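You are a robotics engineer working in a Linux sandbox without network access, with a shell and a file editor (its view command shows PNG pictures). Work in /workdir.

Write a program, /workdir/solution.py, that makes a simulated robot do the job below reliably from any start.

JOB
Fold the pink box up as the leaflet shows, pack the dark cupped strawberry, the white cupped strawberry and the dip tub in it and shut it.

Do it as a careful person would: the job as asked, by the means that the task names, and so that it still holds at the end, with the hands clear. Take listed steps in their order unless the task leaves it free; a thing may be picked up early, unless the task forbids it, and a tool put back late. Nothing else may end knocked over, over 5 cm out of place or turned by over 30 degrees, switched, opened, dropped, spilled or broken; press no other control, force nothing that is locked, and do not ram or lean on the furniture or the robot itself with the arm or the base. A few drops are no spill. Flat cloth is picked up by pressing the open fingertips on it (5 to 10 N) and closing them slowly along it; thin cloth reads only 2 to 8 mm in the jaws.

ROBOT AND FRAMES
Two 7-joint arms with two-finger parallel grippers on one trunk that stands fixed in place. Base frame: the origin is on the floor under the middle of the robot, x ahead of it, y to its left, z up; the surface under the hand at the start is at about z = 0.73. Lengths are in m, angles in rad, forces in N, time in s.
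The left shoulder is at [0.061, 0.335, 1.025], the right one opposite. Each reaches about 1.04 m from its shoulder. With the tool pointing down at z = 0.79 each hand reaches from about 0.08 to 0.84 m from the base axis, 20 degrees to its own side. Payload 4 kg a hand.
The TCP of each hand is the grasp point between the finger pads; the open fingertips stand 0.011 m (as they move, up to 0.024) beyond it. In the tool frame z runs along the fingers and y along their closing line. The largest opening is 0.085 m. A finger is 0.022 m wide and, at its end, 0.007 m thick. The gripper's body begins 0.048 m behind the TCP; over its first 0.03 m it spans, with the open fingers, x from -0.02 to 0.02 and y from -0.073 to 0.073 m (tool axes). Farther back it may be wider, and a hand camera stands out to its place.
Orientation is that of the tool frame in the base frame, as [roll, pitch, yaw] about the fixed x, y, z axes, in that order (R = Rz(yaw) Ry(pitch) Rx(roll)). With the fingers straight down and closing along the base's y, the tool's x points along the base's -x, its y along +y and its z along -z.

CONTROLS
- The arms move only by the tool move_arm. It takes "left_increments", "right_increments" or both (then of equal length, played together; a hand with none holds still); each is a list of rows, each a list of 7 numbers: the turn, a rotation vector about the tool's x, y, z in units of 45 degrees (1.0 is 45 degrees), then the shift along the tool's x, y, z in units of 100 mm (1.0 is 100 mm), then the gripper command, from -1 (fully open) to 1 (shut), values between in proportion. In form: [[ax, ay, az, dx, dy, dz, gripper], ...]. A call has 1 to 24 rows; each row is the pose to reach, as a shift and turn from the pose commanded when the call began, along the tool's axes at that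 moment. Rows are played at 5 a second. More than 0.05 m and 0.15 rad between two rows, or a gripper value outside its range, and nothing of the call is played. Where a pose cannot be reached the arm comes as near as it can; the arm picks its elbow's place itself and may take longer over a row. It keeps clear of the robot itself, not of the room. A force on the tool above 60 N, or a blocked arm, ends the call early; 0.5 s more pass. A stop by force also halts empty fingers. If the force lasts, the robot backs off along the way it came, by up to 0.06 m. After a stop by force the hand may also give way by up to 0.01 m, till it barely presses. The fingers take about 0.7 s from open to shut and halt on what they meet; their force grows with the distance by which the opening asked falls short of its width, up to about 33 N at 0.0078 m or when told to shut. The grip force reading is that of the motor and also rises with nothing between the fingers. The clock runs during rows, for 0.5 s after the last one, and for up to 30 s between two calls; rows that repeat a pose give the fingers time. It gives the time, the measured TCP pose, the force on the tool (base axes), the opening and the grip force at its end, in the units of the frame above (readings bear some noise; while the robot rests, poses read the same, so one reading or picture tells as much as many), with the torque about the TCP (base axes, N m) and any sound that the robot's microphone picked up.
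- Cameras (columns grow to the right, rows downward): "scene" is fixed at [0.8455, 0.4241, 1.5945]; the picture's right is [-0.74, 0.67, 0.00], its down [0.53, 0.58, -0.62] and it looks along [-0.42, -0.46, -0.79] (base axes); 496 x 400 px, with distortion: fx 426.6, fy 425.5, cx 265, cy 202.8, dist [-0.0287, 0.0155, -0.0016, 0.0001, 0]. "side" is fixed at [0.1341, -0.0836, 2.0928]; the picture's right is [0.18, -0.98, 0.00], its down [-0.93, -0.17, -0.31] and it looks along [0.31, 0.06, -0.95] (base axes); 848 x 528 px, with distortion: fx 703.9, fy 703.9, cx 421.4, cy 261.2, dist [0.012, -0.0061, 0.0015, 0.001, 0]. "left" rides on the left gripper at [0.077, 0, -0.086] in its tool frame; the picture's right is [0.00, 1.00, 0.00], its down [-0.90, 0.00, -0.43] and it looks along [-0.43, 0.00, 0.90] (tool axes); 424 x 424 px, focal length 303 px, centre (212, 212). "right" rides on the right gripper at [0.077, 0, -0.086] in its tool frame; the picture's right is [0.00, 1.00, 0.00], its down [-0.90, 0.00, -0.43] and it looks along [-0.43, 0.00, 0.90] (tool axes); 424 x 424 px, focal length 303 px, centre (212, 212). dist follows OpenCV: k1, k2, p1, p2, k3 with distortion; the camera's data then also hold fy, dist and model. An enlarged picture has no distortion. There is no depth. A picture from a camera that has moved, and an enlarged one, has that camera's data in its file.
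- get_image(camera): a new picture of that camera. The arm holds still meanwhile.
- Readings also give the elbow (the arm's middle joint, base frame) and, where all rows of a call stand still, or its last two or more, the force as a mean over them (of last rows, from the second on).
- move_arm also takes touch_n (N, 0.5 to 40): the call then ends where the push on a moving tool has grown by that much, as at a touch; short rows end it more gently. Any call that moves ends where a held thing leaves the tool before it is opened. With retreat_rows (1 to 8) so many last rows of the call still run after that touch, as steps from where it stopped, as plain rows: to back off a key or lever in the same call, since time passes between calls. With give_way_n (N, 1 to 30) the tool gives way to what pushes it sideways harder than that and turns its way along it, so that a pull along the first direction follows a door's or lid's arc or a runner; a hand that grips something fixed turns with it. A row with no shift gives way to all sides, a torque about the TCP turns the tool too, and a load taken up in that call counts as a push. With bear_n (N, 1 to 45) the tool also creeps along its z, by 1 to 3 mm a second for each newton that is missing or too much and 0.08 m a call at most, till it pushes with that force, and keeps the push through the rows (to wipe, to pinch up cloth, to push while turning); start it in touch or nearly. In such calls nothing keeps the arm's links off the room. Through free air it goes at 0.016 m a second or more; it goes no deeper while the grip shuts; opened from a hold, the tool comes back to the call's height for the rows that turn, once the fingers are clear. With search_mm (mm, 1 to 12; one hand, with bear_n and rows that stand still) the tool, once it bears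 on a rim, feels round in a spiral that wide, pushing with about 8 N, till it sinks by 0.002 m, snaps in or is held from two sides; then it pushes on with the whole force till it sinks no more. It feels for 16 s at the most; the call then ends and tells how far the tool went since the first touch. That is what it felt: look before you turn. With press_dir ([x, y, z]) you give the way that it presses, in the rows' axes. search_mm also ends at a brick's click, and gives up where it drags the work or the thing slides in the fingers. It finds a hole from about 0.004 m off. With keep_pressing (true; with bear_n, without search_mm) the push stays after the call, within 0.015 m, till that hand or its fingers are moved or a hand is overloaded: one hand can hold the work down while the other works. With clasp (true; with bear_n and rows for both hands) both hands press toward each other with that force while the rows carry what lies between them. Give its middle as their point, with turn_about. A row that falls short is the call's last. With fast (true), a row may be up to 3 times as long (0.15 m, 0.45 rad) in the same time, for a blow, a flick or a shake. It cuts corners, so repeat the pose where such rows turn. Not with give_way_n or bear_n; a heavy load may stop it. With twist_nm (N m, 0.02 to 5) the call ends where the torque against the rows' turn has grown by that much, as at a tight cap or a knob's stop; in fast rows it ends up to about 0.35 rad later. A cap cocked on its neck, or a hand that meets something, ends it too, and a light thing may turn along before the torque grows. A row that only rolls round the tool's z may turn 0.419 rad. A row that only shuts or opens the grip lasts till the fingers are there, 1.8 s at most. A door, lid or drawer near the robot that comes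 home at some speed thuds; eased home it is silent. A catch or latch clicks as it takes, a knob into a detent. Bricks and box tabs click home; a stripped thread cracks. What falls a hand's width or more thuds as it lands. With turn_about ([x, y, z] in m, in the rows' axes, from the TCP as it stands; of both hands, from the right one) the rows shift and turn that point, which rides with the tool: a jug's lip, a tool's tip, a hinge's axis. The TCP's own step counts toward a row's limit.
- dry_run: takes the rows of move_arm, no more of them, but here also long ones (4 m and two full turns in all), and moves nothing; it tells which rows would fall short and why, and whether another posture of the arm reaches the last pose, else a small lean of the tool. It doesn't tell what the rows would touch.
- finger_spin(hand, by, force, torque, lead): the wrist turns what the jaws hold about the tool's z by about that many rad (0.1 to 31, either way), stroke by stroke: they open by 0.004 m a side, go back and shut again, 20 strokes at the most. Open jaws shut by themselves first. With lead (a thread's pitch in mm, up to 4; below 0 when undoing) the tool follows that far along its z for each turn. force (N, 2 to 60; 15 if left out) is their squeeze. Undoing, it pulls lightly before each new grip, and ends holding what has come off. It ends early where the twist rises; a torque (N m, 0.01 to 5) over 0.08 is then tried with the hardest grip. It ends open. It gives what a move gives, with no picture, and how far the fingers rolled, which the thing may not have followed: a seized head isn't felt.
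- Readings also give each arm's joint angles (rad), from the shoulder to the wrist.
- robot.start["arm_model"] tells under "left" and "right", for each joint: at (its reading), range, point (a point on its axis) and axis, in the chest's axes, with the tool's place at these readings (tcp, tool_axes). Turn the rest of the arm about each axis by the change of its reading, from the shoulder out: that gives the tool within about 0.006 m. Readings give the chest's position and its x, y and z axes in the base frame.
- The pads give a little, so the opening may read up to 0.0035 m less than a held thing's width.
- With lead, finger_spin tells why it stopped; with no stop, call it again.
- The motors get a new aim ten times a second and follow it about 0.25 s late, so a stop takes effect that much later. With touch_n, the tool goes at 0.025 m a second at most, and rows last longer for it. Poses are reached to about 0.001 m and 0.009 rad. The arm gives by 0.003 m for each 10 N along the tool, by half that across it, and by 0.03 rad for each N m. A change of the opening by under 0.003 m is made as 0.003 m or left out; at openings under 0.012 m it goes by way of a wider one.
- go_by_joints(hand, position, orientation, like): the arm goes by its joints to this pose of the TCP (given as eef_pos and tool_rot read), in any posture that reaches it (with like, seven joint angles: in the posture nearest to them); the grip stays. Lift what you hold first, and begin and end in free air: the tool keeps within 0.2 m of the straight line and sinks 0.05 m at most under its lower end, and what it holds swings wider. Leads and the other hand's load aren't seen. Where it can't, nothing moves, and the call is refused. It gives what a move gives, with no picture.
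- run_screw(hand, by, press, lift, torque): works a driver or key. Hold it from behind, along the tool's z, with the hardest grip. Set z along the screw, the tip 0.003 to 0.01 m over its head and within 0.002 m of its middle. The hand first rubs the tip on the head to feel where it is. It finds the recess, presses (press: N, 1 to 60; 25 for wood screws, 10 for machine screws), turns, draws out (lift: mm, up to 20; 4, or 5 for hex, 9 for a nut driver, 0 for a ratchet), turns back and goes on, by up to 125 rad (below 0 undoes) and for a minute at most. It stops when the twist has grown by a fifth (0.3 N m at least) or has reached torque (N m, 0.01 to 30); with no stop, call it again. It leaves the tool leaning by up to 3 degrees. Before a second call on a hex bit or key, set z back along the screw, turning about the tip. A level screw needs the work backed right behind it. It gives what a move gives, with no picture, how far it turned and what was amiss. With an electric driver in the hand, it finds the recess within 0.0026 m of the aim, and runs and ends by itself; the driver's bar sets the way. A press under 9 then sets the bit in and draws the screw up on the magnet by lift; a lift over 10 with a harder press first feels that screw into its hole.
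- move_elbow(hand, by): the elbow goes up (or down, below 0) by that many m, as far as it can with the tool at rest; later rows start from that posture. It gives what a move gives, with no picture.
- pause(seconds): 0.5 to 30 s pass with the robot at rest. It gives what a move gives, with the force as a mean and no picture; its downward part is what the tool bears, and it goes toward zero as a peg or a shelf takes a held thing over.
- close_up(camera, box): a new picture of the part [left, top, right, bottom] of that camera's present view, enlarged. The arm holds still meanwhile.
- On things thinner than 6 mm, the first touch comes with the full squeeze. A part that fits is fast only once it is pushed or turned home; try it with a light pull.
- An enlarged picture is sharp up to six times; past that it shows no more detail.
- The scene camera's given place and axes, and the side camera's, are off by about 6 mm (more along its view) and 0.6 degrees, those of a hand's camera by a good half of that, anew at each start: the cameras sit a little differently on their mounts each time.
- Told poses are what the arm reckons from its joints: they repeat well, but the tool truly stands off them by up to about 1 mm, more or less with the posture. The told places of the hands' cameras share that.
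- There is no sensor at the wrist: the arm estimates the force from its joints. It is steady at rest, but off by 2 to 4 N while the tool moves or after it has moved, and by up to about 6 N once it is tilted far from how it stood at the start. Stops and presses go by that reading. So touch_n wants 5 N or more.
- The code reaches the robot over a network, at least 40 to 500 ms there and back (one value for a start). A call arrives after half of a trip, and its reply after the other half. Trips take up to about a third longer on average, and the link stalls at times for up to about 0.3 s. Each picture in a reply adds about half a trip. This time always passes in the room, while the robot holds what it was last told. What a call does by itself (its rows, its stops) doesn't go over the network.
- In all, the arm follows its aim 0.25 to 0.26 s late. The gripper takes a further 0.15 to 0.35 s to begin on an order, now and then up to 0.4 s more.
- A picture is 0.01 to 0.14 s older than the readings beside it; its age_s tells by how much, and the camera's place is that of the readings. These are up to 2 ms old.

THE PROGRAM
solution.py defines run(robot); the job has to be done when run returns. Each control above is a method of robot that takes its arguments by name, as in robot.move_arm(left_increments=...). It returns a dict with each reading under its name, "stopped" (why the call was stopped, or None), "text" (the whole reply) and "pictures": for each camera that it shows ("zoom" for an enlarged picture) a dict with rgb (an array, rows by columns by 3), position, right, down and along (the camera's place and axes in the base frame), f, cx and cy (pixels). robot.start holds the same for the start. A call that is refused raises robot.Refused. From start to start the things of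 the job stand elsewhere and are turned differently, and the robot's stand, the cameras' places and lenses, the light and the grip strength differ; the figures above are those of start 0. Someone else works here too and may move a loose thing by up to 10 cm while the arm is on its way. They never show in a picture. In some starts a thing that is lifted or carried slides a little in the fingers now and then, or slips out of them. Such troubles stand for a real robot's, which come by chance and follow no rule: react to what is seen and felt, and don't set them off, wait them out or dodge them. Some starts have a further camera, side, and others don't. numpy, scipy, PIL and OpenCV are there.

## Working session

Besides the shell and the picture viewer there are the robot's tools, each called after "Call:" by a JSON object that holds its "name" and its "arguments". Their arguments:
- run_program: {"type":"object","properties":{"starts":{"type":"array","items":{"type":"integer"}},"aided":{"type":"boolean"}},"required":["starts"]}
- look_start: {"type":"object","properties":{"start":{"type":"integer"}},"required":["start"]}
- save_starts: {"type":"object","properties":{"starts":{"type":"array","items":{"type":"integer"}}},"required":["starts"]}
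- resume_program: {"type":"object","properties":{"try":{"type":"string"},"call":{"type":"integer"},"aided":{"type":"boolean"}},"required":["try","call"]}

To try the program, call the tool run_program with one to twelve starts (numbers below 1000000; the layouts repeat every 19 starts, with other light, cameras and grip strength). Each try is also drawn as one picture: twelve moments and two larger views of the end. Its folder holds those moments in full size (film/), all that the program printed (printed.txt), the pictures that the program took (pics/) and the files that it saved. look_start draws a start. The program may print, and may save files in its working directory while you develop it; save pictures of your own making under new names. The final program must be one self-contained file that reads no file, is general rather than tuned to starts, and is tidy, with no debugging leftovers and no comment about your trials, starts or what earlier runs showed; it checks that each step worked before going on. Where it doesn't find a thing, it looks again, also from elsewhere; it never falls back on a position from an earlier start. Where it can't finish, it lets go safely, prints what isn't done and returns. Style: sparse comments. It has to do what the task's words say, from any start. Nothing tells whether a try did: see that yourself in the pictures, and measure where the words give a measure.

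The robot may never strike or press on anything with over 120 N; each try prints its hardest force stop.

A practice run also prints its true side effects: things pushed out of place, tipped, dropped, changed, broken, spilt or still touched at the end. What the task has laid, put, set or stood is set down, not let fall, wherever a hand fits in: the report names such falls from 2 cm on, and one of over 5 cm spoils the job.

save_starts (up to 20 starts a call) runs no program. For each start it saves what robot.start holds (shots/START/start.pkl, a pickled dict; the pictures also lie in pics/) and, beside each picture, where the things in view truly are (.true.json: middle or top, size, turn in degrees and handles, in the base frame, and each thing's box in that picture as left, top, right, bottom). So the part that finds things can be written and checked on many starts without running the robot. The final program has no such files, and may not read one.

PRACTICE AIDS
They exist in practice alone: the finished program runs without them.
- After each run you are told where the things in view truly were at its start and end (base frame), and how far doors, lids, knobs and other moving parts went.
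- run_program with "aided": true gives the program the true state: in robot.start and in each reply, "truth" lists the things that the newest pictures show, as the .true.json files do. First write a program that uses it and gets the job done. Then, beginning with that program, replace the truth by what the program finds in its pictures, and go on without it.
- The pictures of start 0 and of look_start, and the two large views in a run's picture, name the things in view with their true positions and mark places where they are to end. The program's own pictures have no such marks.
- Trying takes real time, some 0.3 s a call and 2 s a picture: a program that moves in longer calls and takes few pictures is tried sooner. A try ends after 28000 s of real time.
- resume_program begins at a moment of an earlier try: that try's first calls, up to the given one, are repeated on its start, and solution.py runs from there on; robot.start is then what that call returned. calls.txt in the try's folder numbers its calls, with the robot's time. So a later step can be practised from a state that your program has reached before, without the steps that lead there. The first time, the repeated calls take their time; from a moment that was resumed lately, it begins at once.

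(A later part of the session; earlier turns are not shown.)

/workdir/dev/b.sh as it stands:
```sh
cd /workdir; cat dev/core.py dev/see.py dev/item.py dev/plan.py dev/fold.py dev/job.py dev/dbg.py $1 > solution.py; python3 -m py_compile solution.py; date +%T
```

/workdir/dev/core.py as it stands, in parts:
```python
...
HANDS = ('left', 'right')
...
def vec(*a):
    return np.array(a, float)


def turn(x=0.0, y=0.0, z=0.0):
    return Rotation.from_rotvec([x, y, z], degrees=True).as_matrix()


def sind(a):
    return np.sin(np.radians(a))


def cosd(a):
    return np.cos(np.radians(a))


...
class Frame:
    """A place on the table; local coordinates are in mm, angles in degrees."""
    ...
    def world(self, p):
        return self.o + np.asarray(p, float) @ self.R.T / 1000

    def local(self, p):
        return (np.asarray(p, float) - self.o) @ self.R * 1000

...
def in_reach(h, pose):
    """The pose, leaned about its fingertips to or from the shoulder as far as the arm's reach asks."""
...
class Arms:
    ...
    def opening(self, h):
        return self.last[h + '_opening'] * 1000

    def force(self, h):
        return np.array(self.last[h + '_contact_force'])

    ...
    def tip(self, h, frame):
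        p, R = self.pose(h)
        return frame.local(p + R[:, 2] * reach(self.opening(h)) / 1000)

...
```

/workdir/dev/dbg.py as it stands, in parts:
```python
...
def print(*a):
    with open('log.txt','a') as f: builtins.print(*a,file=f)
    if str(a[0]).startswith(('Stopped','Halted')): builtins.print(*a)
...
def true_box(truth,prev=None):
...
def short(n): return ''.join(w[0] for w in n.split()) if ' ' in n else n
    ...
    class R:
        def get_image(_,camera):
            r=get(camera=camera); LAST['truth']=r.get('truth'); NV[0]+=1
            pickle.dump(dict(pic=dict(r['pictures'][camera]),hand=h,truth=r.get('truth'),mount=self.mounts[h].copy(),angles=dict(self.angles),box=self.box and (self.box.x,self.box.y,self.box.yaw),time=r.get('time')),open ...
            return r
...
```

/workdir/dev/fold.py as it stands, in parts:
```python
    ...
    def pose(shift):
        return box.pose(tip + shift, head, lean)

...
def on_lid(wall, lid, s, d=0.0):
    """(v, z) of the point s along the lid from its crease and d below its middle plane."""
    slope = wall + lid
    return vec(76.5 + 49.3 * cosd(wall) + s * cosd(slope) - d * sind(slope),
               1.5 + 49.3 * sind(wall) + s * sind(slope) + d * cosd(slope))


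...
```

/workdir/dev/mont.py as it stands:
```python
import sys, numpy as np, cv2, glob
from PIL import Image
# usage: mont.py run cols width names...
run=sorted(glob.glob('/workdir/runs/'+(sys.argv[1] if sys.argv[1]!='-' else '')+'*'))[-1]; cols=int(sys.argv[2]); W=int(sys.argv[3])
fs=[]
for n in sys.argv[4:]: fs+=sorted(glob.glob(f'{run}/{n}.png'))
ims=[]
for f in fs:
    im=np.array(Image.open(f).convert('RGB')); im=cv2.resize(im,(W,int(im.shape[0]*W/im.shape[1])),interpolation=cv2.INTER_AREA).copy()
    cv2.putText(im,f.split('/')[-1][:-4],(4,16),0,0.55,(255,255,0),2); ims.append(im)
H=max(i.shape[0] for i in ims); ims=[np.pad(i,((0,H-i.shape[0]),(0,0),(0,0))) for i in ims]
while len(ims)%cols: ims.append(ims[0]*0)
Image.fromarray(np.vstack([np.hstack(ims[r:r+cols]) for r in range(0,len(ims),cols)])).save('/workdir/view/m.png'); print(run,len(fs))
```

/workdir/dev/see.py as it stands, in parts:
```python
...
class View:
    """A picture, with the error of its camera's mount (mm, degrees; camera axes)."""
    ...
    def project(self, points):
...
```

View /workdir/view/m.png

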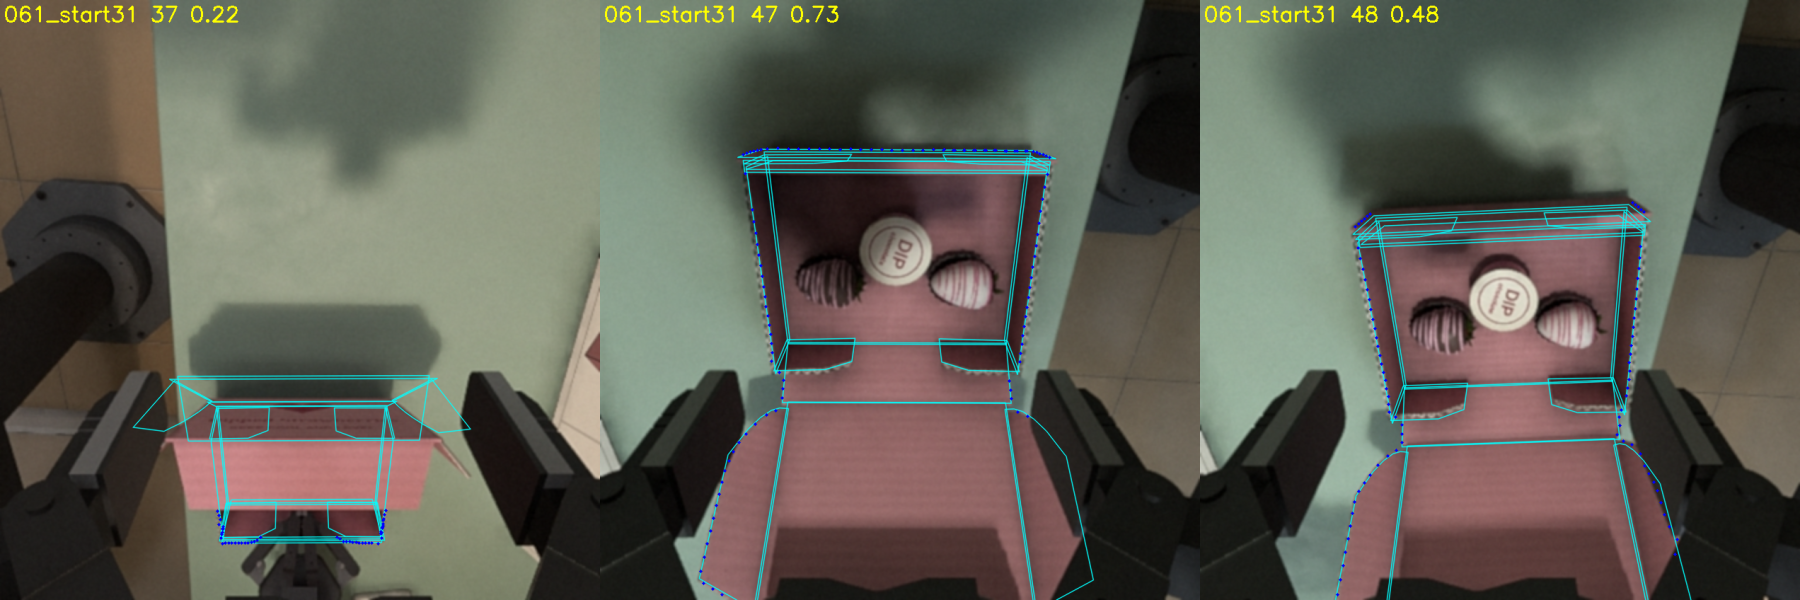

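```bash
cd /workdir; cat dev/x.py; cat dev/off.py; python3 - <<'E'
import pickle
d=pickle.load(open('runs/061_start31/v048.pkl','rb'))
print(d['box'],d['angles'],d['mount'])
for t in d['truth']: print({k:v for k,v in t.items() if k in('name','centre','now','pivot','yaw')})
d=pickle.load(open('runs/061_start31/v047.pkl','rb'))
for t in d['truth']: print({k:v for k,v in t.items() if k in('name','centre','now','pivot','yaw')})
E
ls runs/061_start31/pics | head -5; ls start0/pics; ls shots/12/pics
```

```text
def run(robot):
    arms=Arms(robot); box=Frame(0.481,0.119,1); h='right'
    for at,lean in (((15,160),(0,-22)),((15,160),(-10,-30)),((15,160),(0,-10))):
        tip = vec(*at, 3 + 9 * sind(np.hypot(*lean)))
        pose=lambda shift: box.pose(tip + shift, 270, lean)
        arms.go(**{h: pose((0, 0, 20))})
        print(lean, np.round(arms.last['right_joint angles'],2))
        try:
            for d in (0,-15,-20,-24,-28,-31,-34,-38):
                arms.move(step=6, **{h: [pose((0.1*d,0.1*d,d))] * 3}); print(d,arms.force(h),arms.tip(h,box),(arms.pose(h)[0]-arms.aim[h][0])*1000, np.degrees(Rotation.from_matrix(arms.pose(h)[1]@arms.aim[h][1].T).as_rotvec()))
                if arms.force(h)[2]>48: break
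        except Halt as e: print(e)
        arms.move(step=8, **{h: [pose((0,0,20))] * 2})
# offline helpers
import pickle,glob,time,json
exec(open('/workdir/dev/core.py').read()); exec(open('/workdir/dev/see.py').read()); exec(open('/workdir/dev/item.py').read())
_d=open('/workdir/dev/dbg.py').read(); exec(_d[_d.index('PIV='):_d.index('def snap')])
from PIL import Image
np.set_printoptions(precision=2,suppress=True,linewidth=170)
NAMES={'front wall':'front','wall top':'rim','inner wall':'inner','back wall':'back','lid flap':'flap','left lid wing':'left wing','right lid wing':'right wing'}
def true_angles(truth): return {NAMES.get(t['name'][9:],t['name'][9:]):t['now'] for t in truth if 'now' in t}
def err(b,t): return np.r_[t.local(b.o)[:2],(b.yaw-t.yaw+180)%360-180]
def draw(v,box,angles,span=3):
    im=np.array(v.picture['rgb']); im=cv2.resize(im,None,fx=2,fy=2)
    for o in faces(angles,box.local(v.eye)): cv2.polylines(im,[np.int32((v.project(box.world(o))*2+.5)*16)],True,(0,255,255),1,cv2.LINE_AA,4)
    for p in v.edges(box,angles,span)[1]: cv2.circle(im,tuple(np.int32(p*2+1)),2,(0,0,255),-1)
    return im
def mont(ims,cols,w=None):
    h0,w0=ims[0].shape[:2]; w=w or w0; h=h0*w//w0
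    m=np.zeros((h*((len(ims)+cols-1)//cols),w*cols,3),np.uint8)
    for i,im in enumerate(ims): m[h*(i//cols):h*(i//cols+1),w*(i%cols):w*(i%cols+1)]=cv2.resize(im,(w,h),interpolation=cv2.INTER_AREA)
    Image.fromarray(m).save('/workdir/view/m.png')
(np.float64(0.5358898566896234), np.float64(0.0791320204877345), np.float64(4.079935768181488)) {'left side': np.float64(92.05447057395119), 'left back ear': np.float64(90.64375088871779), 'left front ear': np.float64(89.78411172265017), 'right side': np.float64(92.17179857089864), 'right back ear': np.float64(90.82874162792567), 'right front ear': np.float64(89.8334524836169), 'front': np.float64(89.93152349752032), 'rim': 90, 'inner': 89, 'left wing': 89, 'right wing': 89, 'flap': np.float64(87.63179843608684), 'back': np.float64(45.15147933513136), 'lid': np.float64(16.21526408483987)} [-3.45354767 -0.16153826  5.12870131 -0.34949661 -0.17033598  0.10085748]
{'name': 'pink box', 'centre': [0.529, 0.056, 0.731], 'yaw': 7.0}
{'name': 'dark cupped strawberry', 'centre': [0.577, 0.075, 0.751], 'yaw': 92.0}
{'name': 'pink box inside', 'yaw': 7.0}
{'name': 'white cupped strawberry', 'centre': [0.48, 0.064, 0.751], 'yaw': 92.0}
{'name': 'dip tub', 'centre': [0.532, 0.041, 0.748], 'yaw': 75.0}
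{'name': 'pink box wall top', 'centre': [0.538, -0.017, 0.781], 'pivot': [0.539, -0.021, 0.78], 'now': 86.2}
{'name': 'pink box lid flap', 'centre': [0.511, 0.206, 0.906], 'pivot': [0.509, 0.223, 0.897], 'now': 85.0}
{'name': 'pink box right lid wing', 'centre': [0.612, 0.194, 0.84], 'pivot': [0.599, 0.206, 0.831], 'now': 53.5}
{'name': 'pink box inner wall', 'centre': [0.538, -0.014, 0.757], 'pivot': [0.538, -0.014, 0.781], 'now': 92.9}
{'name': 'pink box front wall', 'centre': [0.539, -0.021, 0.756], 'pivot': [0.539, -0.02, 0.731], 'now': 89.4}
{'name': 'pink box right front ear', 'centre': [0.6, -0.01, 0.757], 'pivot': [0.629, -0.006, 0.757], 'now': 89.6}
{'name': 'pink box left front ear', 'centre': [0.477, -0.025, 0.755], 'pivot': [0.448, -0.028, 0.757], 'now': 89.6}
{'name': 'pink box right side', 'centre': [0.621, 0.067, 0.756], 'pivot': [0.62, 0.067, 0.731], 'now': 88.9}
{'name': 'pink box left side', 'centre': [0.439, 0.045, 0.756], 'pivot': [0.439, 0.045, 0.731], 'now': 91.2}
{'name': 'pink box lid', 'centre': [0.513, 0.195, 0.831], 'pivot': [0.516, 0.167, 0.765], 'now': 22.6}
{'name': 'pink box left lid wing', 'centre': [0.42, 0.17, 0.841], 'pivot': [0.426, 0.185, 0.831], 'now': 65.4}
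{'name': 'pink box', 'centre': [0.535, 0.079, 0.731], 'yaw': 4.0}
{'name': 'dark cupped strawberry', 'centre': [0.584, 0.096, 0.751], 'yaw': 90.0}
{'name': 'pink box inside', 'yaw': 4.0}
{'name': 'white cupped strawberry', 'centre': [0.485, 0.09, 0.751], 'yaw': 89.0}
{'name': 'dip tub', 'centre': [0.537, 0.065, 0.748], 'yaw': 72.0}
{'name': 'pink box wall top', 'centre': [0.54, 0.006, 0.781], 'pivot': [0.54, 0.002, 0.78], 'now': 88.3}
{'name': 'pink box inner wall', 'centre': [0.539, 0.01, 0.757], 'pivot': [0.539, 0.009, 0.781], 'now': 90.9}
{'name': 'pink box front wall', 'centre': [0.54, 0.003, 0.756], 'pivot': [0.54, 0.003, 0.731], 'now': 89.4}
{'name': 'pink box lid flap', 'centre': [0.524, 0.243, 0.902], 'pivot': [0.523, 0.26, 0.891], 'now': 85.1}
{'name': 'pink box right front ear', 'centre': [0.601, 0.01, 0.755], 'pivot': [0.63, 0.012, 0.757], 'now': 89.6}
{'name': 'pink box left front ear', 'centre': [0.478, 0.002, 0.755], 'pivot': [0.449, 0.0, 0.757], 'now': 89.6}
{'name': 'pink box lid', 'centre': [0.525, 0.225, 0.829], 'pivot': [0.527, 0.19, 0.766], 'now': 15.9}
{'name': 'pink box right side', 'centre': [0.625, 0.085, 0.756], 'pivot': [0.626, 0.085, 0.731], 'now': 91.4}
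{'name': 'pink box left side', 'centre': [0.444, 0.073, 0.756], 'pivot': [0.443, 0.073, 0.731], 'now': 91.4}
{'name': 'pink box right lid wing', 'centre': [0.625, 0.221, 0.838], 'pivot': [0.612, 0.231, 0.829], 'now': 49.2}
{'name': 'pink box left lid wing', 'centre': [0.426, 0.209, 0.838], 'pivot': [0.438, 0.219, 0.829], 'now': 45.2}
000_left.json
000_left.png
000_right.json
000_right.png
000_scene.json
000_left.json
000_left.png
000_right.json
000_right.png
000_scene.json
000_scene.png
000_side.json
000_side.png
000_left.json
000_left.png
000_left.true.json
000_right.json
000_right.png
000_right.true.json
000_scene.json
000_scene.png
000_scene.true.json
000_side.json
000_side.png
000_side.true.json
```

```bash
cd /workdir; cat > dev/x.py <<'E'
def shot(robot,box,name,at=(0,40,90),size=0.17):
    out=[]
    for cam in ('scene','side'):
        if cam not in CAMS: continue
        v=CAMS[cam]; c=v.project(box.world(at)); r=size*v.picture['f']/np.linalg.norm(box.world(at)-v.eye)
        H,W=v.card.shape
        res=robot.close_up(camera=cam,box=[int(max(0,c[0]-r)),int(max(0,c[1]-r)),int(min(W,c[0]+r)),int(min(H,c[1]+r))])
        Image.fromarray(np.asarray(res['pictures']['zoom']['rgb'],np.uint8)).save(f'{name}_{cam}.png')
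        T=res.get('truth') or []
        tb=true_box(T)
        print('   ',name,cam,np.r_[box.local(tb.o)[:2],tb.yaw-box.yaw] if tb else '',' '.join(f"{short(t['name'][9:])}={t['now']:.0f}" for t in T if 'now' in t and any(k in t['name'] for k in ('lid','back wall','side'))))
CAMS={}
def cams(robot):
    for cam in ('scene','side'):
        with suppress(Exception): CAMS[cam]=View(robot.get_image(camera=cam)['pictures'][cam])
def run(robot):
    arms=Arms(robot); box=Frame(0.53589,0.07913,4.08); cams(robot)
    def at(wall, lid, u, w, ahead=0.0, deepest=24.0):
        poses = {}
        for h, su in (('left', 1), ('right', -1)):
            lean = (su * 14, su * 4)
            across = vec(-su * sind(20), cosd(20), 0)
            rear = turn(-lean[1], lean[0]) @ across * w
            d = min(deepest, rear[1] * sind(wall + lid) - rear[2] * cosd(wall + lid) - 1.5)
            v, z = on_lid(wall, lid, 102, d)
            corner = -across[:2] * w / 2 - vec(su * cosd(20), sind(20)) * 11
            poses[h] = box.pose((su * u, v - ahead, z), 360 + su * 20, lean, w, corner)
            if u > 95:
                poses[h] = in_reach(h, poses[h])
        return poses
    n=[0]
    def move(poses, step):
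        arms.move(step=step, **{h: [p[h] for p in poses] for h in HANDS})
        print('   tuck', *[x for h in HANDS for x in (box.R.T @ arms.force(h), arms.tip(h, box), round(arms.opening(h)))])
        n[0]+=1; shot(robot,box,f't{n[0]}')
    wall,lid=45.15,16.2
    for h in HANDS: arms.aim[h]=(*arms.aim[h][:2],80)
    move([at(wall, lid, 82, 80, 0, 18)] * 2, 5)
    L=[at(a, np.interp(a, (45, 60, 80), (16, 20, 30)), 82, np.interp(a, (45, 60, 75), (70, 46, 31))) for a in range(50, 81, 5) if a > wall]
    move(L[:3],12); move(L[3:],12)
    move([at(83, 34, 82, 31, 1), at(86, 38, 82, 31, 3)],6); move([at(88, 42, 82, 31, 4), at(90, 46, 83, 31, 6)], 6)
    move([at(90, 51, 85, 31, 8)], 6)
E
sh dev/b.sh dev/x.py
```

```text
04:37:33
```

Call:
{"name": "resume_program", "arguments": {"try": "061_start31", "call": 282, "aided": true}}

```text
start 31: the program ran to its end; ended at 606 s after 20 calls; force stops 0; side effects: berry box lid is still touched; berry box right dust is still touched; berry box left dust is still touched; picture: runs/062_start31/film.png
truly, at the start (base frame, m): pink box middle [0.54, 0.007, 0.731], turned 12.0 degrees; dark cupped strawberry middle [0.673, -0.204, 0.752], turned 103.0 degrees; pink box inside top [0.54, 0.009, 0.733], turned 12.0 degrees; white cupped strawberry middle [0.688, -0.272, 0.752], turned 103.0 degrees; dip tub middle [0.704, -0.34, 0.749], turned 13.0 degrees; pink box back wall middle [0.52, 0.106, 0.731], turned to -0.0 degrees (shut 90.0, open 0.0); pink box right back ear middle [0.634, 0.129, 0.731], turned to 0.0 degrees (shut 90.0, open 0.0); pink box right side middle [0.654, 0.03, 0.731], turned to 0.0 degrees (shut 90.0, open 0.0); pink box lid middle [0.501, 0.2, 0.731], turned to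 0.0 degrees (shut 90.0, open 0.0); pink box left back ear middle [0.407, 0.083, 0.731], turned to 0.0 degrees (shut 90.0, open 0.0); pink box left side middle [0.427, -0.016, 0.731], turned to -0.0 degrees (shut 90.0, open 0.0); pink box right lid wing middle [0.604, 0.225, 0.731], turned to 0.0 degrees (shut 90.0, open 0.0); pink box front wall middle [0.561, -0.092, 0.731], turned to -0.0 degrees (shut 90.0, open 0.0); pink box left lid wing middle [0.397, 0.182, 0.731], turned to 0.0 degrees (shut 90.0, open 0.0); pink box wall top middle [0.566, -0.119, 0.731], turned to -0.0 degrees (shut 90.0, open 0.0); pink box right front ear middle [0.675, -0.07, 0.731], turned to -0.0 degrees (shut 90.0, open 0.0)
truly, at the end (base frame, m): pink box middle [0.533, 0.071, 0.731], turned 4.0 degrees; dark cupped strawberry middle [0.582, 0.088, 0.751], turned 89.0 degrees; pink box inside top [0.533, 0.073, 0.733], turned 4.0 degrees; white cupped strawberry middle [0.483, 0.082, 0.751], turned 89.0 degrees; dip tub middle [0.535, 0.057, 0.748], turned 72.0 degrees; pink box left lid wing middle [0.451, 0.074, 0.817], turned to 105.9 degrees (shut 90.0, open 0.0); pink box right lid wing middle [0.62, 0.085, 0.816], turned to 89.4 degrees (shut 90.0, open 0.0); pink box left side middle [0.443, 0.066, 0.756], turned to 91.4 degrees (shut 90.0, open 0.0); pink box lid middle [0.532, 0.094, 0.828], turned to 48.0 degrees (shut 90.0, open 0.0); pink box right side middle [0.624, 0.077, 0.756], turned to 91.4 degrees (shut 90.0, open 0.0); pink box lid flap middle [0.536, 0.026, 0.861], turned to 85.0 degrees (shut 90.0, open 0.0); pink box right back ear middle [0.592, 0.148, 0.755], turned to 90.9 degrees (shut 90.0, open 0.0); pink box left back ear middle [0.465, 0.14,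 0.755], turned to 90.0 degrees (shut 90.0, open 0.0); pink box left front ear middle [0.476, -0.006, 0.755], turned to 89.6 degrees (shut 90.0, open 0.0); pink box right front ear middle [0.599, 0.002, 0.755], turned to 89.6 degrees (shut 90.0, open 0.0); pink box wall top middle [0.538, -0.002, 0.781], turned to 88.3 degrees (shut 90.0, open 0.0)
truly, parts that move: pink box back wall turns from 90 (shut) to 0 (open) degrees: -0 at the start, -0.2 to 90.5 on the way, 83.8 at the end; pink box right back ear turns from 90 (shut) to 0 (open) degrees: 0 at the start, -76.6 to 159.4 on the way, 90.9 at the end; pink box right side turns from 90 (shut) to 0 (open) degrees: 0 at the start, 0 to 160.3 on the way, 91.4 at the end; pink box lid turns from 90 (shut) to 0 (open) degrees: 0 at the start, -1.2 to 48 on the way, 48 at the end; pink box left back ear turns from 90 (shut) to 0 (open) degrees: 0 at the start, -78.1 to 157.9 on the way, 90 at the end; pink box left side turns from 90 (shut) to 0 (open) degrees: -0 at the start, -0 to 160.8 on the way, 91.4 at the end; pink box right lid wing turns from 90 (shut) to 0 (open) degrees: 0 at the start, 0 to 102.6 on the way, 89.4 at the end; pink box front wall turns from 90 (shut) to 0 (open) degrees: -0 at the start, -0 to 90.5 on the way, 89.4 at the end
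```

```bash
cd /workdir; cat runs/062_start31/log.txt | sed -E 's/  +/ /g; s/\[ /[/g'; python3 dev/mont.py 062 4 450 't[2-6]_*'
```

```text
 tuck [7.3 -0.2 -0.1] [80.1 187.1 134. ] 80 [-6.1 1.4 2. ] [-82.2 185.8 139.1] 81
 t1 scene [-0.6 0.1 -0.9] llw=94 rlw=103 lf=85 lid=15 bw=43 ls=91 rs=91
 t1 side [-0.6 0.1 -0.9] llw=94 rlw=103 lf=85 lid=15 bw=43 ls=91 rs=91
 tuck [4. 1.8 -0.5] [85.3 120.9 148. ] 46 [-5.7 0.9 1.8] [-86.9 121.4 149.4] 46
 t2 scene [-3.7 -2.5 -1.3] llw=101 rlw=98 lf=85 lid=18 bw=60 ls=91 rs=91
 t2 side [-3.7 -2.5 -1.3] llw=101 rlw=98 lf=85 lid=18 bw=60 ls=91 rs=91
 tuck [4.4 -0.3 0.7] [88.6 46.5 137.8] 31 [-6. -0.7 0.1] [-88.8 46.7 137.4] 31
 t3 scene [-3.2 -8. -0.9] llw=103 rlw=95 lf=85 lid=30 ls=91 rs=91 bw=76
 t3 side [-3.2 -8. -0.9] llw=103 rlw=95 lf=85 lid=30 ls=91 rs=91 bw=76
 tuck [5.6 -1.6 3. ] [88.7 19.1 123.2] 32 [-6.2 1.7 2.8] [-88.9 20.4 123.9] 32
 t4 scene [-3.2 -8. -0.9] llw=104 rlw=94 lf=85 lid=36 ls=91 rs=91 bw=84
 t4 side [-3.1 -7.8 -0.7] llw=104 rlw=94 lf=85 lid=36 ls=91 rs=91 bw=84
 tuck [4.4 -1.9 3. ] [89.2 1.3 108.3] 31 [-5.4 -0.7 4. ] [-88.7 2.2 108.4] 32
 t5 scene [-3.1 -7.6 -0.6] llw=106 rlw=93 lid=43 lf=85 ls=91 rs=91
 t5 side [-3.1 -7.6 -0.6] llw=106 rlw=93 lid=43 lf=85 ls=91 rs=91
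 tuck [3.4 -1.5 2. ] [90.3 -3.1 101.6] 31 [-2.9 0.7 4.3] [-89.4 -3.8 102.1] 32
 t6 scene [-3.1 -7.6 -0.6] llw=106 rlw=89 ls=91 lid=48 rs=91 lf=85
 t6 side [-3.1 -7.6 -0.6] llw=106 rlw=89 ls=91 lid=48 rs=91 lf=85
/workdir/runs/062_start31 10
```

View /workdir/view/m.png

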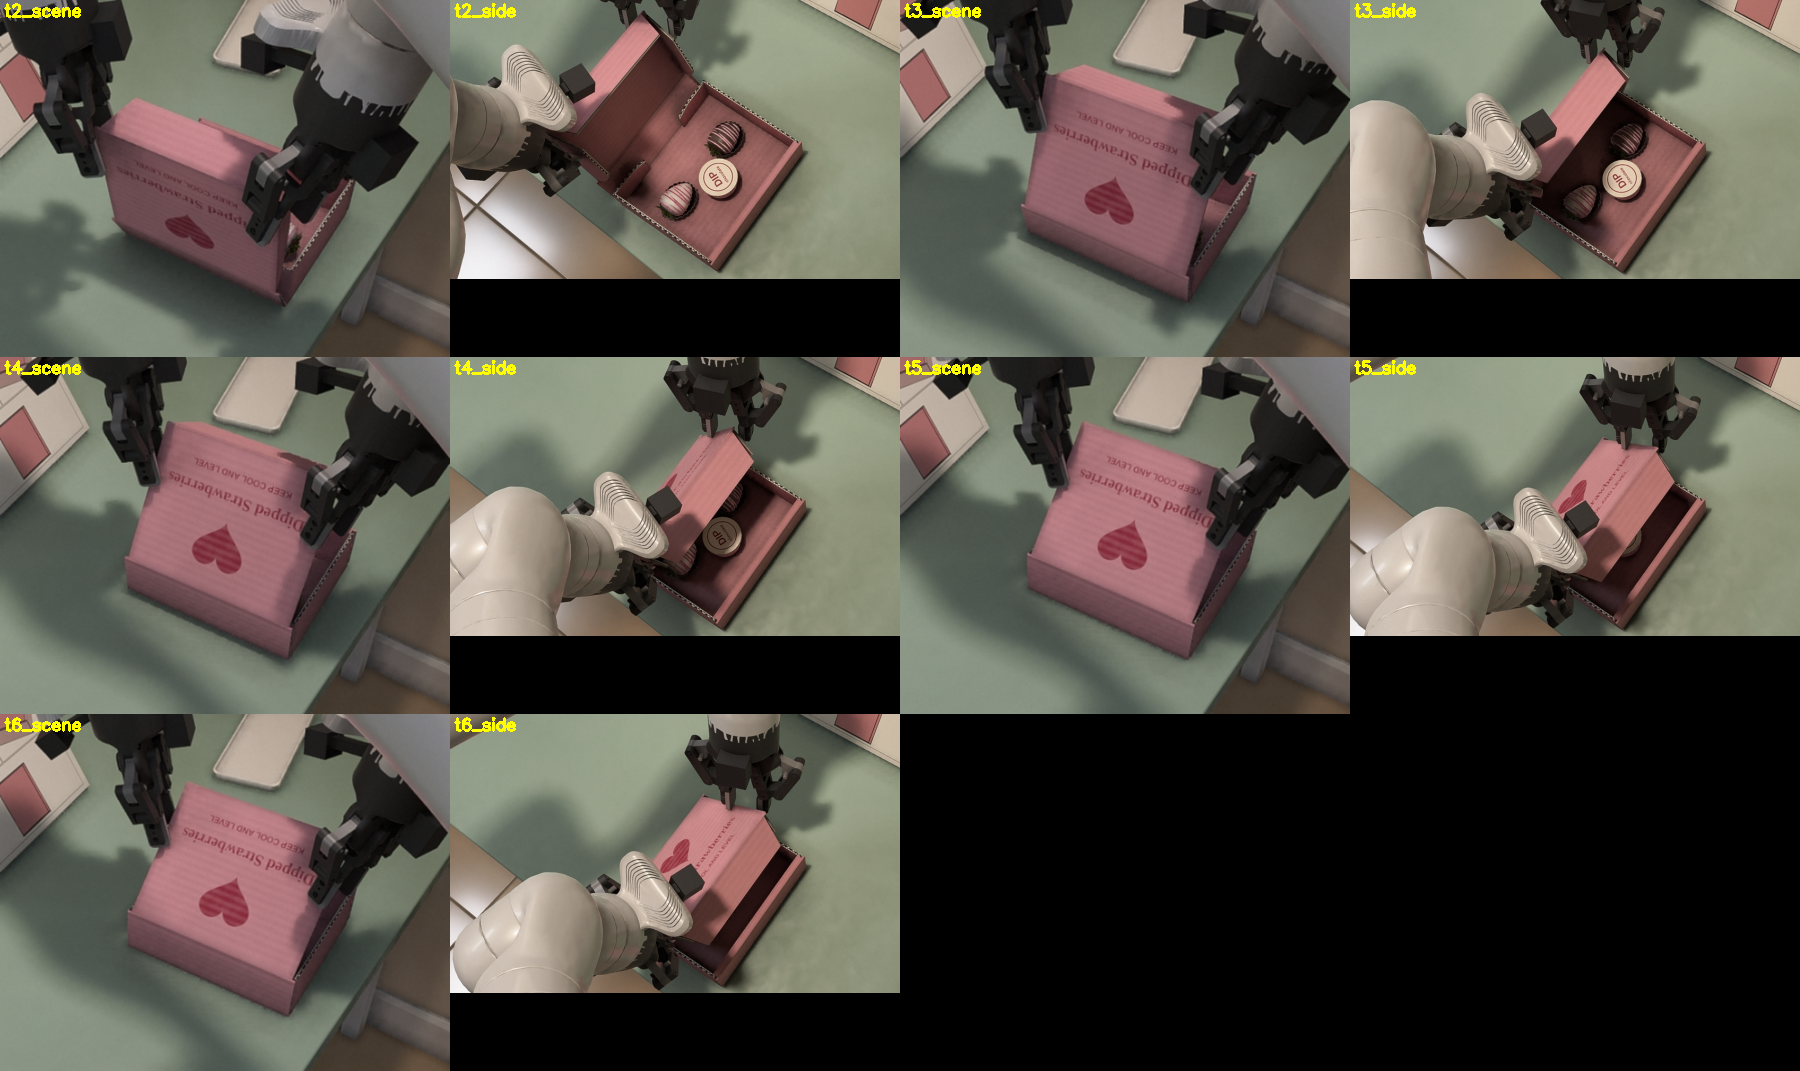

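```bash
cd /workdir; python3 - <<'E'
import pickle,glob,numpy as np
for r in sorted(glob.glob('runs/059*')+glob.glob('runs/061*')+glob.glob('runs/056*')):
    pos={}; out=[]
    for f in sorted(glob.glob(r+'/v*.pkl')):
        d=pickle.load(open(f,'rb'))
        for t in d['truth'] or []:
            if 'straw' in t['name'] or 'dip' in t['name']:
                p=np.array(t['centre'][:2]); n=t['name'].split()[0]
                if n in pos and np.linalg.norm(p-pos[n])>0.004: out.append((f[-7:-4],n,round(np.linalg.norm(p-pos[n])*1000)))
                pos[n]=p
    print(r,out)
E
python3 - <<'E'
import pickle,cv2,numpy as np
from PIL import Image
ims=[pickle.load(open(f'/workdir/runs/061_start{s}/v{n:03d}.pkl','rb'))['pic']['rgb'] for s,n in ((32,40),(32,41),(32,42),(26,42),(26,43),(26,46),(26,47),(41,44))]
Image.fromarray(np.vstack([np.hstack(ims[:4]),np.hstack(ims[4:])])).save('/workdir/view/m.png')
E
```

```text
runs/056_start13 [('043', 'dark', 282), ('046', 'white', 287), ('053', 'dip', 272)]
runs/056_start2 []
runs/056_start3 [('044', 'dark', 295), ('047', 'white', 320), ('050', 'dip', 385), ('051', 'dark', 11), ('051', 'white', 10), ('051', 'dip', 10)]
runs/056_start5 [('025', 'dark', 6), ('025', 'white', 4), ('026', 'dark', 4), ('027', 'dark', 6)]
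runs/059_start21 [('044', 'white', 293), ('048', 'dark', 291), ('052', 'dip', 250), ('053', 'white', 4), ('053', 'dip', 4)]
runs/059_start24 [('040', 'dark', 293), ('043', 'white', 271), ('046', 'dip', 248), ('047', 'dark', 5), ('047', 'white', 5), ('047', 'dip', 5)]
runs/059_start26 []
runs/059_start28 [('041', 'dark', 299), ('044', 'white', 293), ('048', 'dip', 251), ('049', 'dark', 11), ('049', 'white', 9), ('049', 'dip', 10)]
runs/059_start31 []
runs/059_start32 []
runs/059_start35 []
runs/059_start36 []
runs/061_start26 [('045', 'dark', 405), ('049', 'white', 349), ('052', 'dip', 244), ('053', 'dark', 4), ('053', 'white', 5)]
runs/061_start31 [('041', 'dark', 313), ('044', 'white', 415), ('047', 'dip', 438), ('048', 'dark', 22), ('048', 'white', 26), ('048', 'dip', 25)]
runs/061_start32 [('044', 'dark', 297), ('047', 'white', 296), ('050', 'dip', 277), ('051', 'dark', 6), ('051', 'white', 6), ('051', 'dip', 6)]
runs/061_start35 [('040', 'dark', 326), ('043', 'white', 389), ('046', 'dip', 421), ('047', 'dark', 5), ('047', 'white', 5), ('047', 'dip', 5)]
runs/061_start36 [('043', 'dark', 332), ('046', 'white', 310), ('049', 'dip', 295), ('050', 'dark', 10), ('050', 'white', 9), ('050', 'dip', 10)]
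runs/061_start38 [('040', 'dark', 276), ('043', 'white', 332), ('046', 'dip', 351), ('047', 'white', 4)]
runs/061_start39 [('041', 'dark', 304), ('044', 'white', 328), ('047', 'dip', 331), ('048', 'dark', 8), ('048', 'white', 7), ('048', 'dip', 8)]
runs/061_start41 [('047', 'dark', 286), ('050', 'white', 333), ('053', 'dip', 385)]
runs/061_start42 [('040', 'dark', 269), ('043', 'white', 306), ('046', 'dip', 298), ('047', 'dark', 4)]
runs/061_start44 [('041', 'dark', 342), ('044', 'white', 359), ('047', 'dip', 333), ('048', 'dark', 5), ('048', 'white', 4), ('048', 'dip', 4)]
```

View /workdir/view/m.png

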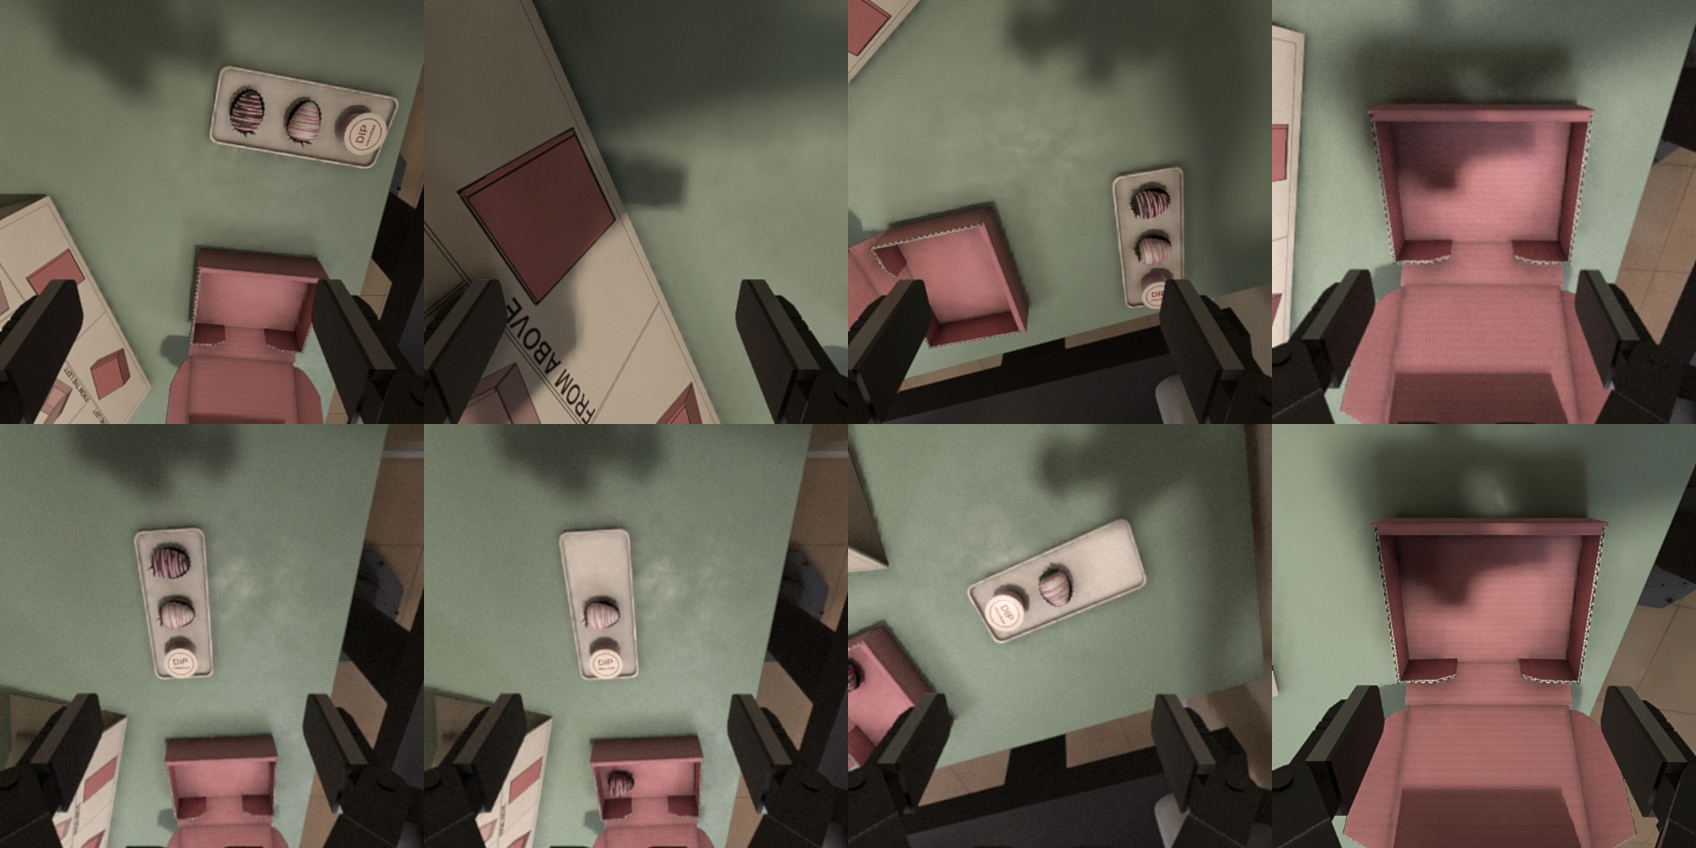

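```bash
cd /workdir; python3 - <<'E'
import pickle,glob,numpy as np,json,re
for r in sorted(glob.glob('runs/059*')+glob.glob('runs/061*')+glob.glob('runs/056*')+glob.glob('runs/055*')):
    s=int(r.split('start')[1]); T={}
    for f in glob.glob(f'shots/{s%19}/pics/*.true.json'):
        j=json.load(open(f)); j=j if isinstance(j,list) else j.get('things',j)
        for t in j:
            if 'centre' in t: T[t['name']]=np.array(t['centre'][:2])
    seen={}
    for f in sorted(glob.glob(r+'/v*.pkl')):
        d=pickle.load(open(f,'rb'))
        for t in d['truth'] or []:
            if t['name'] in('pink box','dark cupped strawberry','white cupped strawberry','dip tub') and t['name'] in T and t['name'] not in seen: seen[t['name']]=(f[-7:-4],round(np.linalg.norm(np.array(t['centre'][:2])-T[t['name']])*1000))
    print(r[5:],list(seen.values()))
print(list(T))
E
python3 - <<'E'
import glob,numpy as np
from PIL import Image
ims=[Image.open(f'/workdir/shots/{s}/pics/000_scene.png').convert('RGB').resize((600,450)) for s in (13,7,12,3,5,16)]
Image.fromarray(np.vstack([np.hstack(ims[:3]),np.hstack(ims[3:])])).save('/workdir/view/m.png')
E
```

```text
055_start0 [('001', 0), ('001', 0), ('001', 0), ('001', 0)]
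055_start13 [('001', 0), ('001', 0), ('001', 0), ('001', 0)]
055_start2 [('001', 0), ('001', 0), ('001', 0), ('001', 0)]
055_start3 [('001', 0), ('001', 0), ('001', 0), ('001', 0)]
056_start13 [('001', 0), ('001', 0), ('001', 0), ('001', 0)]
056_start2 [('001', 0), ('001', 0), ('001', 0), ('001', 0)]
056_start3 [('001', 0), ('001', 0), ('001', 0), ('001', 0)]
056_start5 [('001', 0), ('001', 0), ('001', 0), ('001', 0)]
059_start21 [('001', 0), ('001', 0), ('001', 0), ('001', 0)]
059_start24 [('001', 0), ('001', 0), ('001', 1), ('001', 0)]
059_start26 [('001', 0), ('001', 0), ('001', 0), ('001', 0)]
059_start28 [('001', 0), ('001', 0), ('001', 0), ('001', 0)]
059_start31 [('001', 0), ('001', 0), ('001', 0), ('001', 1)]
059_start32 [('001', 0), ('001', 0), ('001', 1), ('001', 1)]
059_start35 [('001', 0), ('001', 0), ('001', 0), ('001', 0)]
059_start36 [('001', 0), ('001', 0), ('001', 0), ('001', 0)]
061_start26 [('001', 0), ('001', 0), ('001', 0), ('001', 0)]
061_start31 [('001', 0), ('001', 0), ('001', 0), ('001', 1)]
061_start32 [('001', 0), ('001', 0), ('001', 1), ('001', 1)]
061_start35 [('001', 0), ('001', 0), ('001', 0), ('001', 0)]
061_start36 [('001', 0), ('001', 0), ('001', 0), ('001', 0)]
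061_start38 [('001', 0), ('001', 0), ('001', 0), ('001', 0)]
061_start39 [('001', 0), ('001', 0), ('001', 0), ('001', 0)]
061_start41 [('001', 1), ('001', 0), ('001', 0), ('001', 0)]
061_start42 [('001', 0), ('001', 0), ('001', 0), ('001', 0)]
061_start44 [('001', 0), ('001', 1), ('001', 0), ('001', 0)]
['pink box', 'dark cupped strawberry', 'white cupped strawberry', 'dip tub', 'pink box right back ear', 'pink box right side', 'box leaflet', 'pink box back wall', 'pink box right lid wing', 'order tray', 'pink box lid', 'pink box right front ear', 'pink box front wall', 'pink box wall top', 'pink box left back ear']
```

View /workdir/view/m.png

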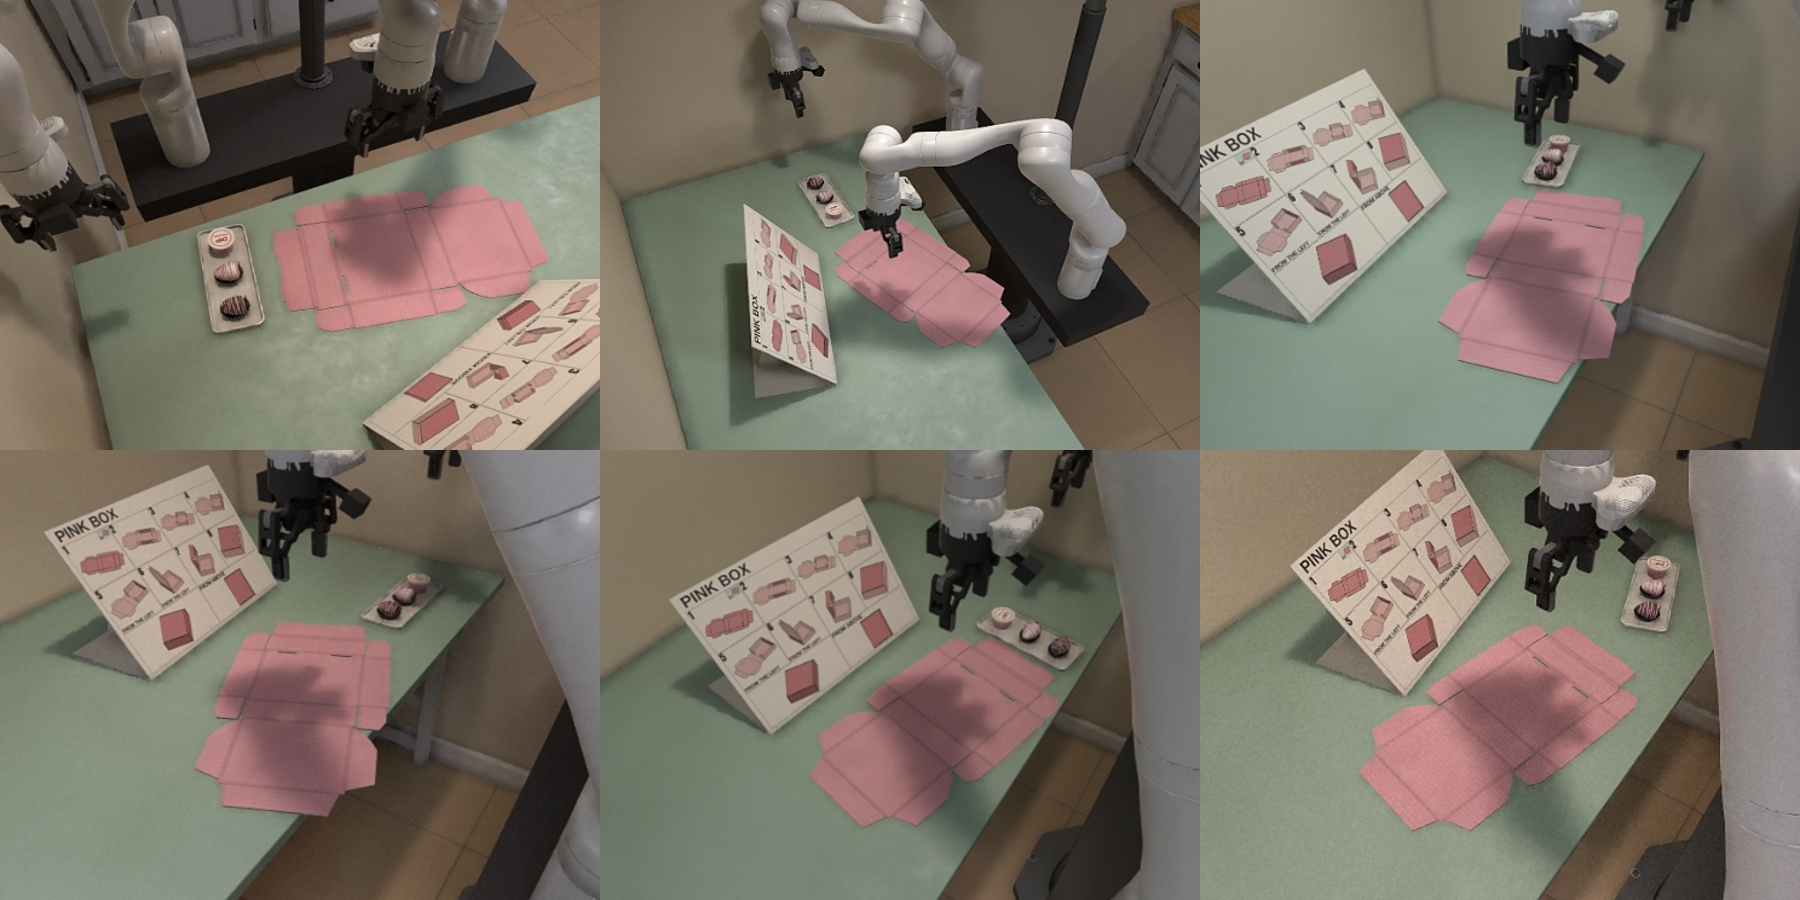

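```bash
cd /workdir; python3 - <<'E'
import pickle,glob,numpy as np,json,re
for s in range(19):
    T={}
    for f in glob.glob(f'shots/{s}/pics/*.true.json'):
        j=json.load(open(f)); j=j if isinstance(j,list) else j.get('things',j)
        for t in j: T[t['name']]=t
    print(s,[(n[:5],T[n].get('centre'),T[n].get('yaw')) for n in ('box leaflet','order tray','pink box') if n in T])
print(T.get('box leaflet'),T.get('order tray'))
E
ls view
```

```text
0 [('order', [0.573, -0.276, 0.735], -35.0), ('pink ', [0.491, 0.044, 0.731], 12.0)]
1 [('order', [0.445, -0.24, 0.735], 58.0), ('pink ', [0.477, 0.069, 0.731], -11.0)]
2 [('order', [0.387, -0.318, 0.735], 95.0), ('pink ', [0.351, 0.08, 0.731], 2.0)]
3 [('order', [0.538, -0.258, 0.735], 0.0), ('pink ', [0.559, 0.074, 0.731], 25.0)]
4 [('order', [0.438, -0.295, 0.735], -75.0), ('pink ', [0.474, -0.022, 0.731], -13.0)]
5 [('order', [0.431, -0.18, 0.735], 83.0), ('pink ', [0.458, 0.055, 0.731], -12.0)]
6 [('box l', [0.741, 0.174, 0.863], -95.0), ('order', [0.468, -0.234, 0.735], 88.0), ('pink ', [0.388, 0.104, 0.731], -5.0)]
7 [('box l', [0.78, 0.114, 0.863], -104.0), ('order', [0.543, -0.259, 0.735], -176.0), ('pink ', [0.443, 0.076, 0.731], 23.0)]
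8 [('order', [0.51, -0.27, 0.735], -45.0), ('pink ', [0.468, 0.02, 0.731], -1.0)]
9 [('order', [0.567, -0.239, 0.735], -89.0), ('pink ', [0.466, 0.034, 0.731], 22.0)]
10 [('order', [0.457, -0.252, 0.735], -99.0), ('pink ', [0.41, 0.06, 0.731], 5.0)]
11 [('order', [0.593, -0.219, 0.735], -94.0), ('pink ', [0.513, 0.109, 0.731], -2.0)]
12 [('pink ', [0.54, 0.007, 0.731], 12.0)]
13 [('order', [0.384, -0.347, 0.735], -99.0), ('pink ', [0.445, -0.084, 0.731], -12.0)]
14 [('pink ', [0.418, -0.07, 0.731], -3.0)]
15 [('order', [0.428, -0.256, 0.735], -7.0), ('pink ', [0.476, 0.107, 0.731], 4.0)]
16 [('order', [0.465, -0.304, 0.735], 18.0), ('pink ', [0.509, 0.064, 0.731], -12.0)]
17 [('box l', [0.763, 0.146, 0.863], -86.0), ('order', [0.474, -0.18, 0.735], 86.0), ('pink ', [0.393, 0.123, 0.731], 22.0)]
18 [('order', [0.585, -0.237, 0.735], 135.0), ('pink ', [0.447, 0.103, 0.731], 0.0)]
None {'name': 'order tray', 'centre': [0.585, -0.237, 0.735], 'size': [0.09, 0.22, 0.011], 'yaw': 135.0, 'tilt': 0, 'foot_top_z': [0.73, 0.741], 'box': [0, 196, 67, 278]}
all_left.png
all_right.png
all_scene.png
all_side.png
m.png
r_l1.png
r_l2.png
t.png
t2.png
```

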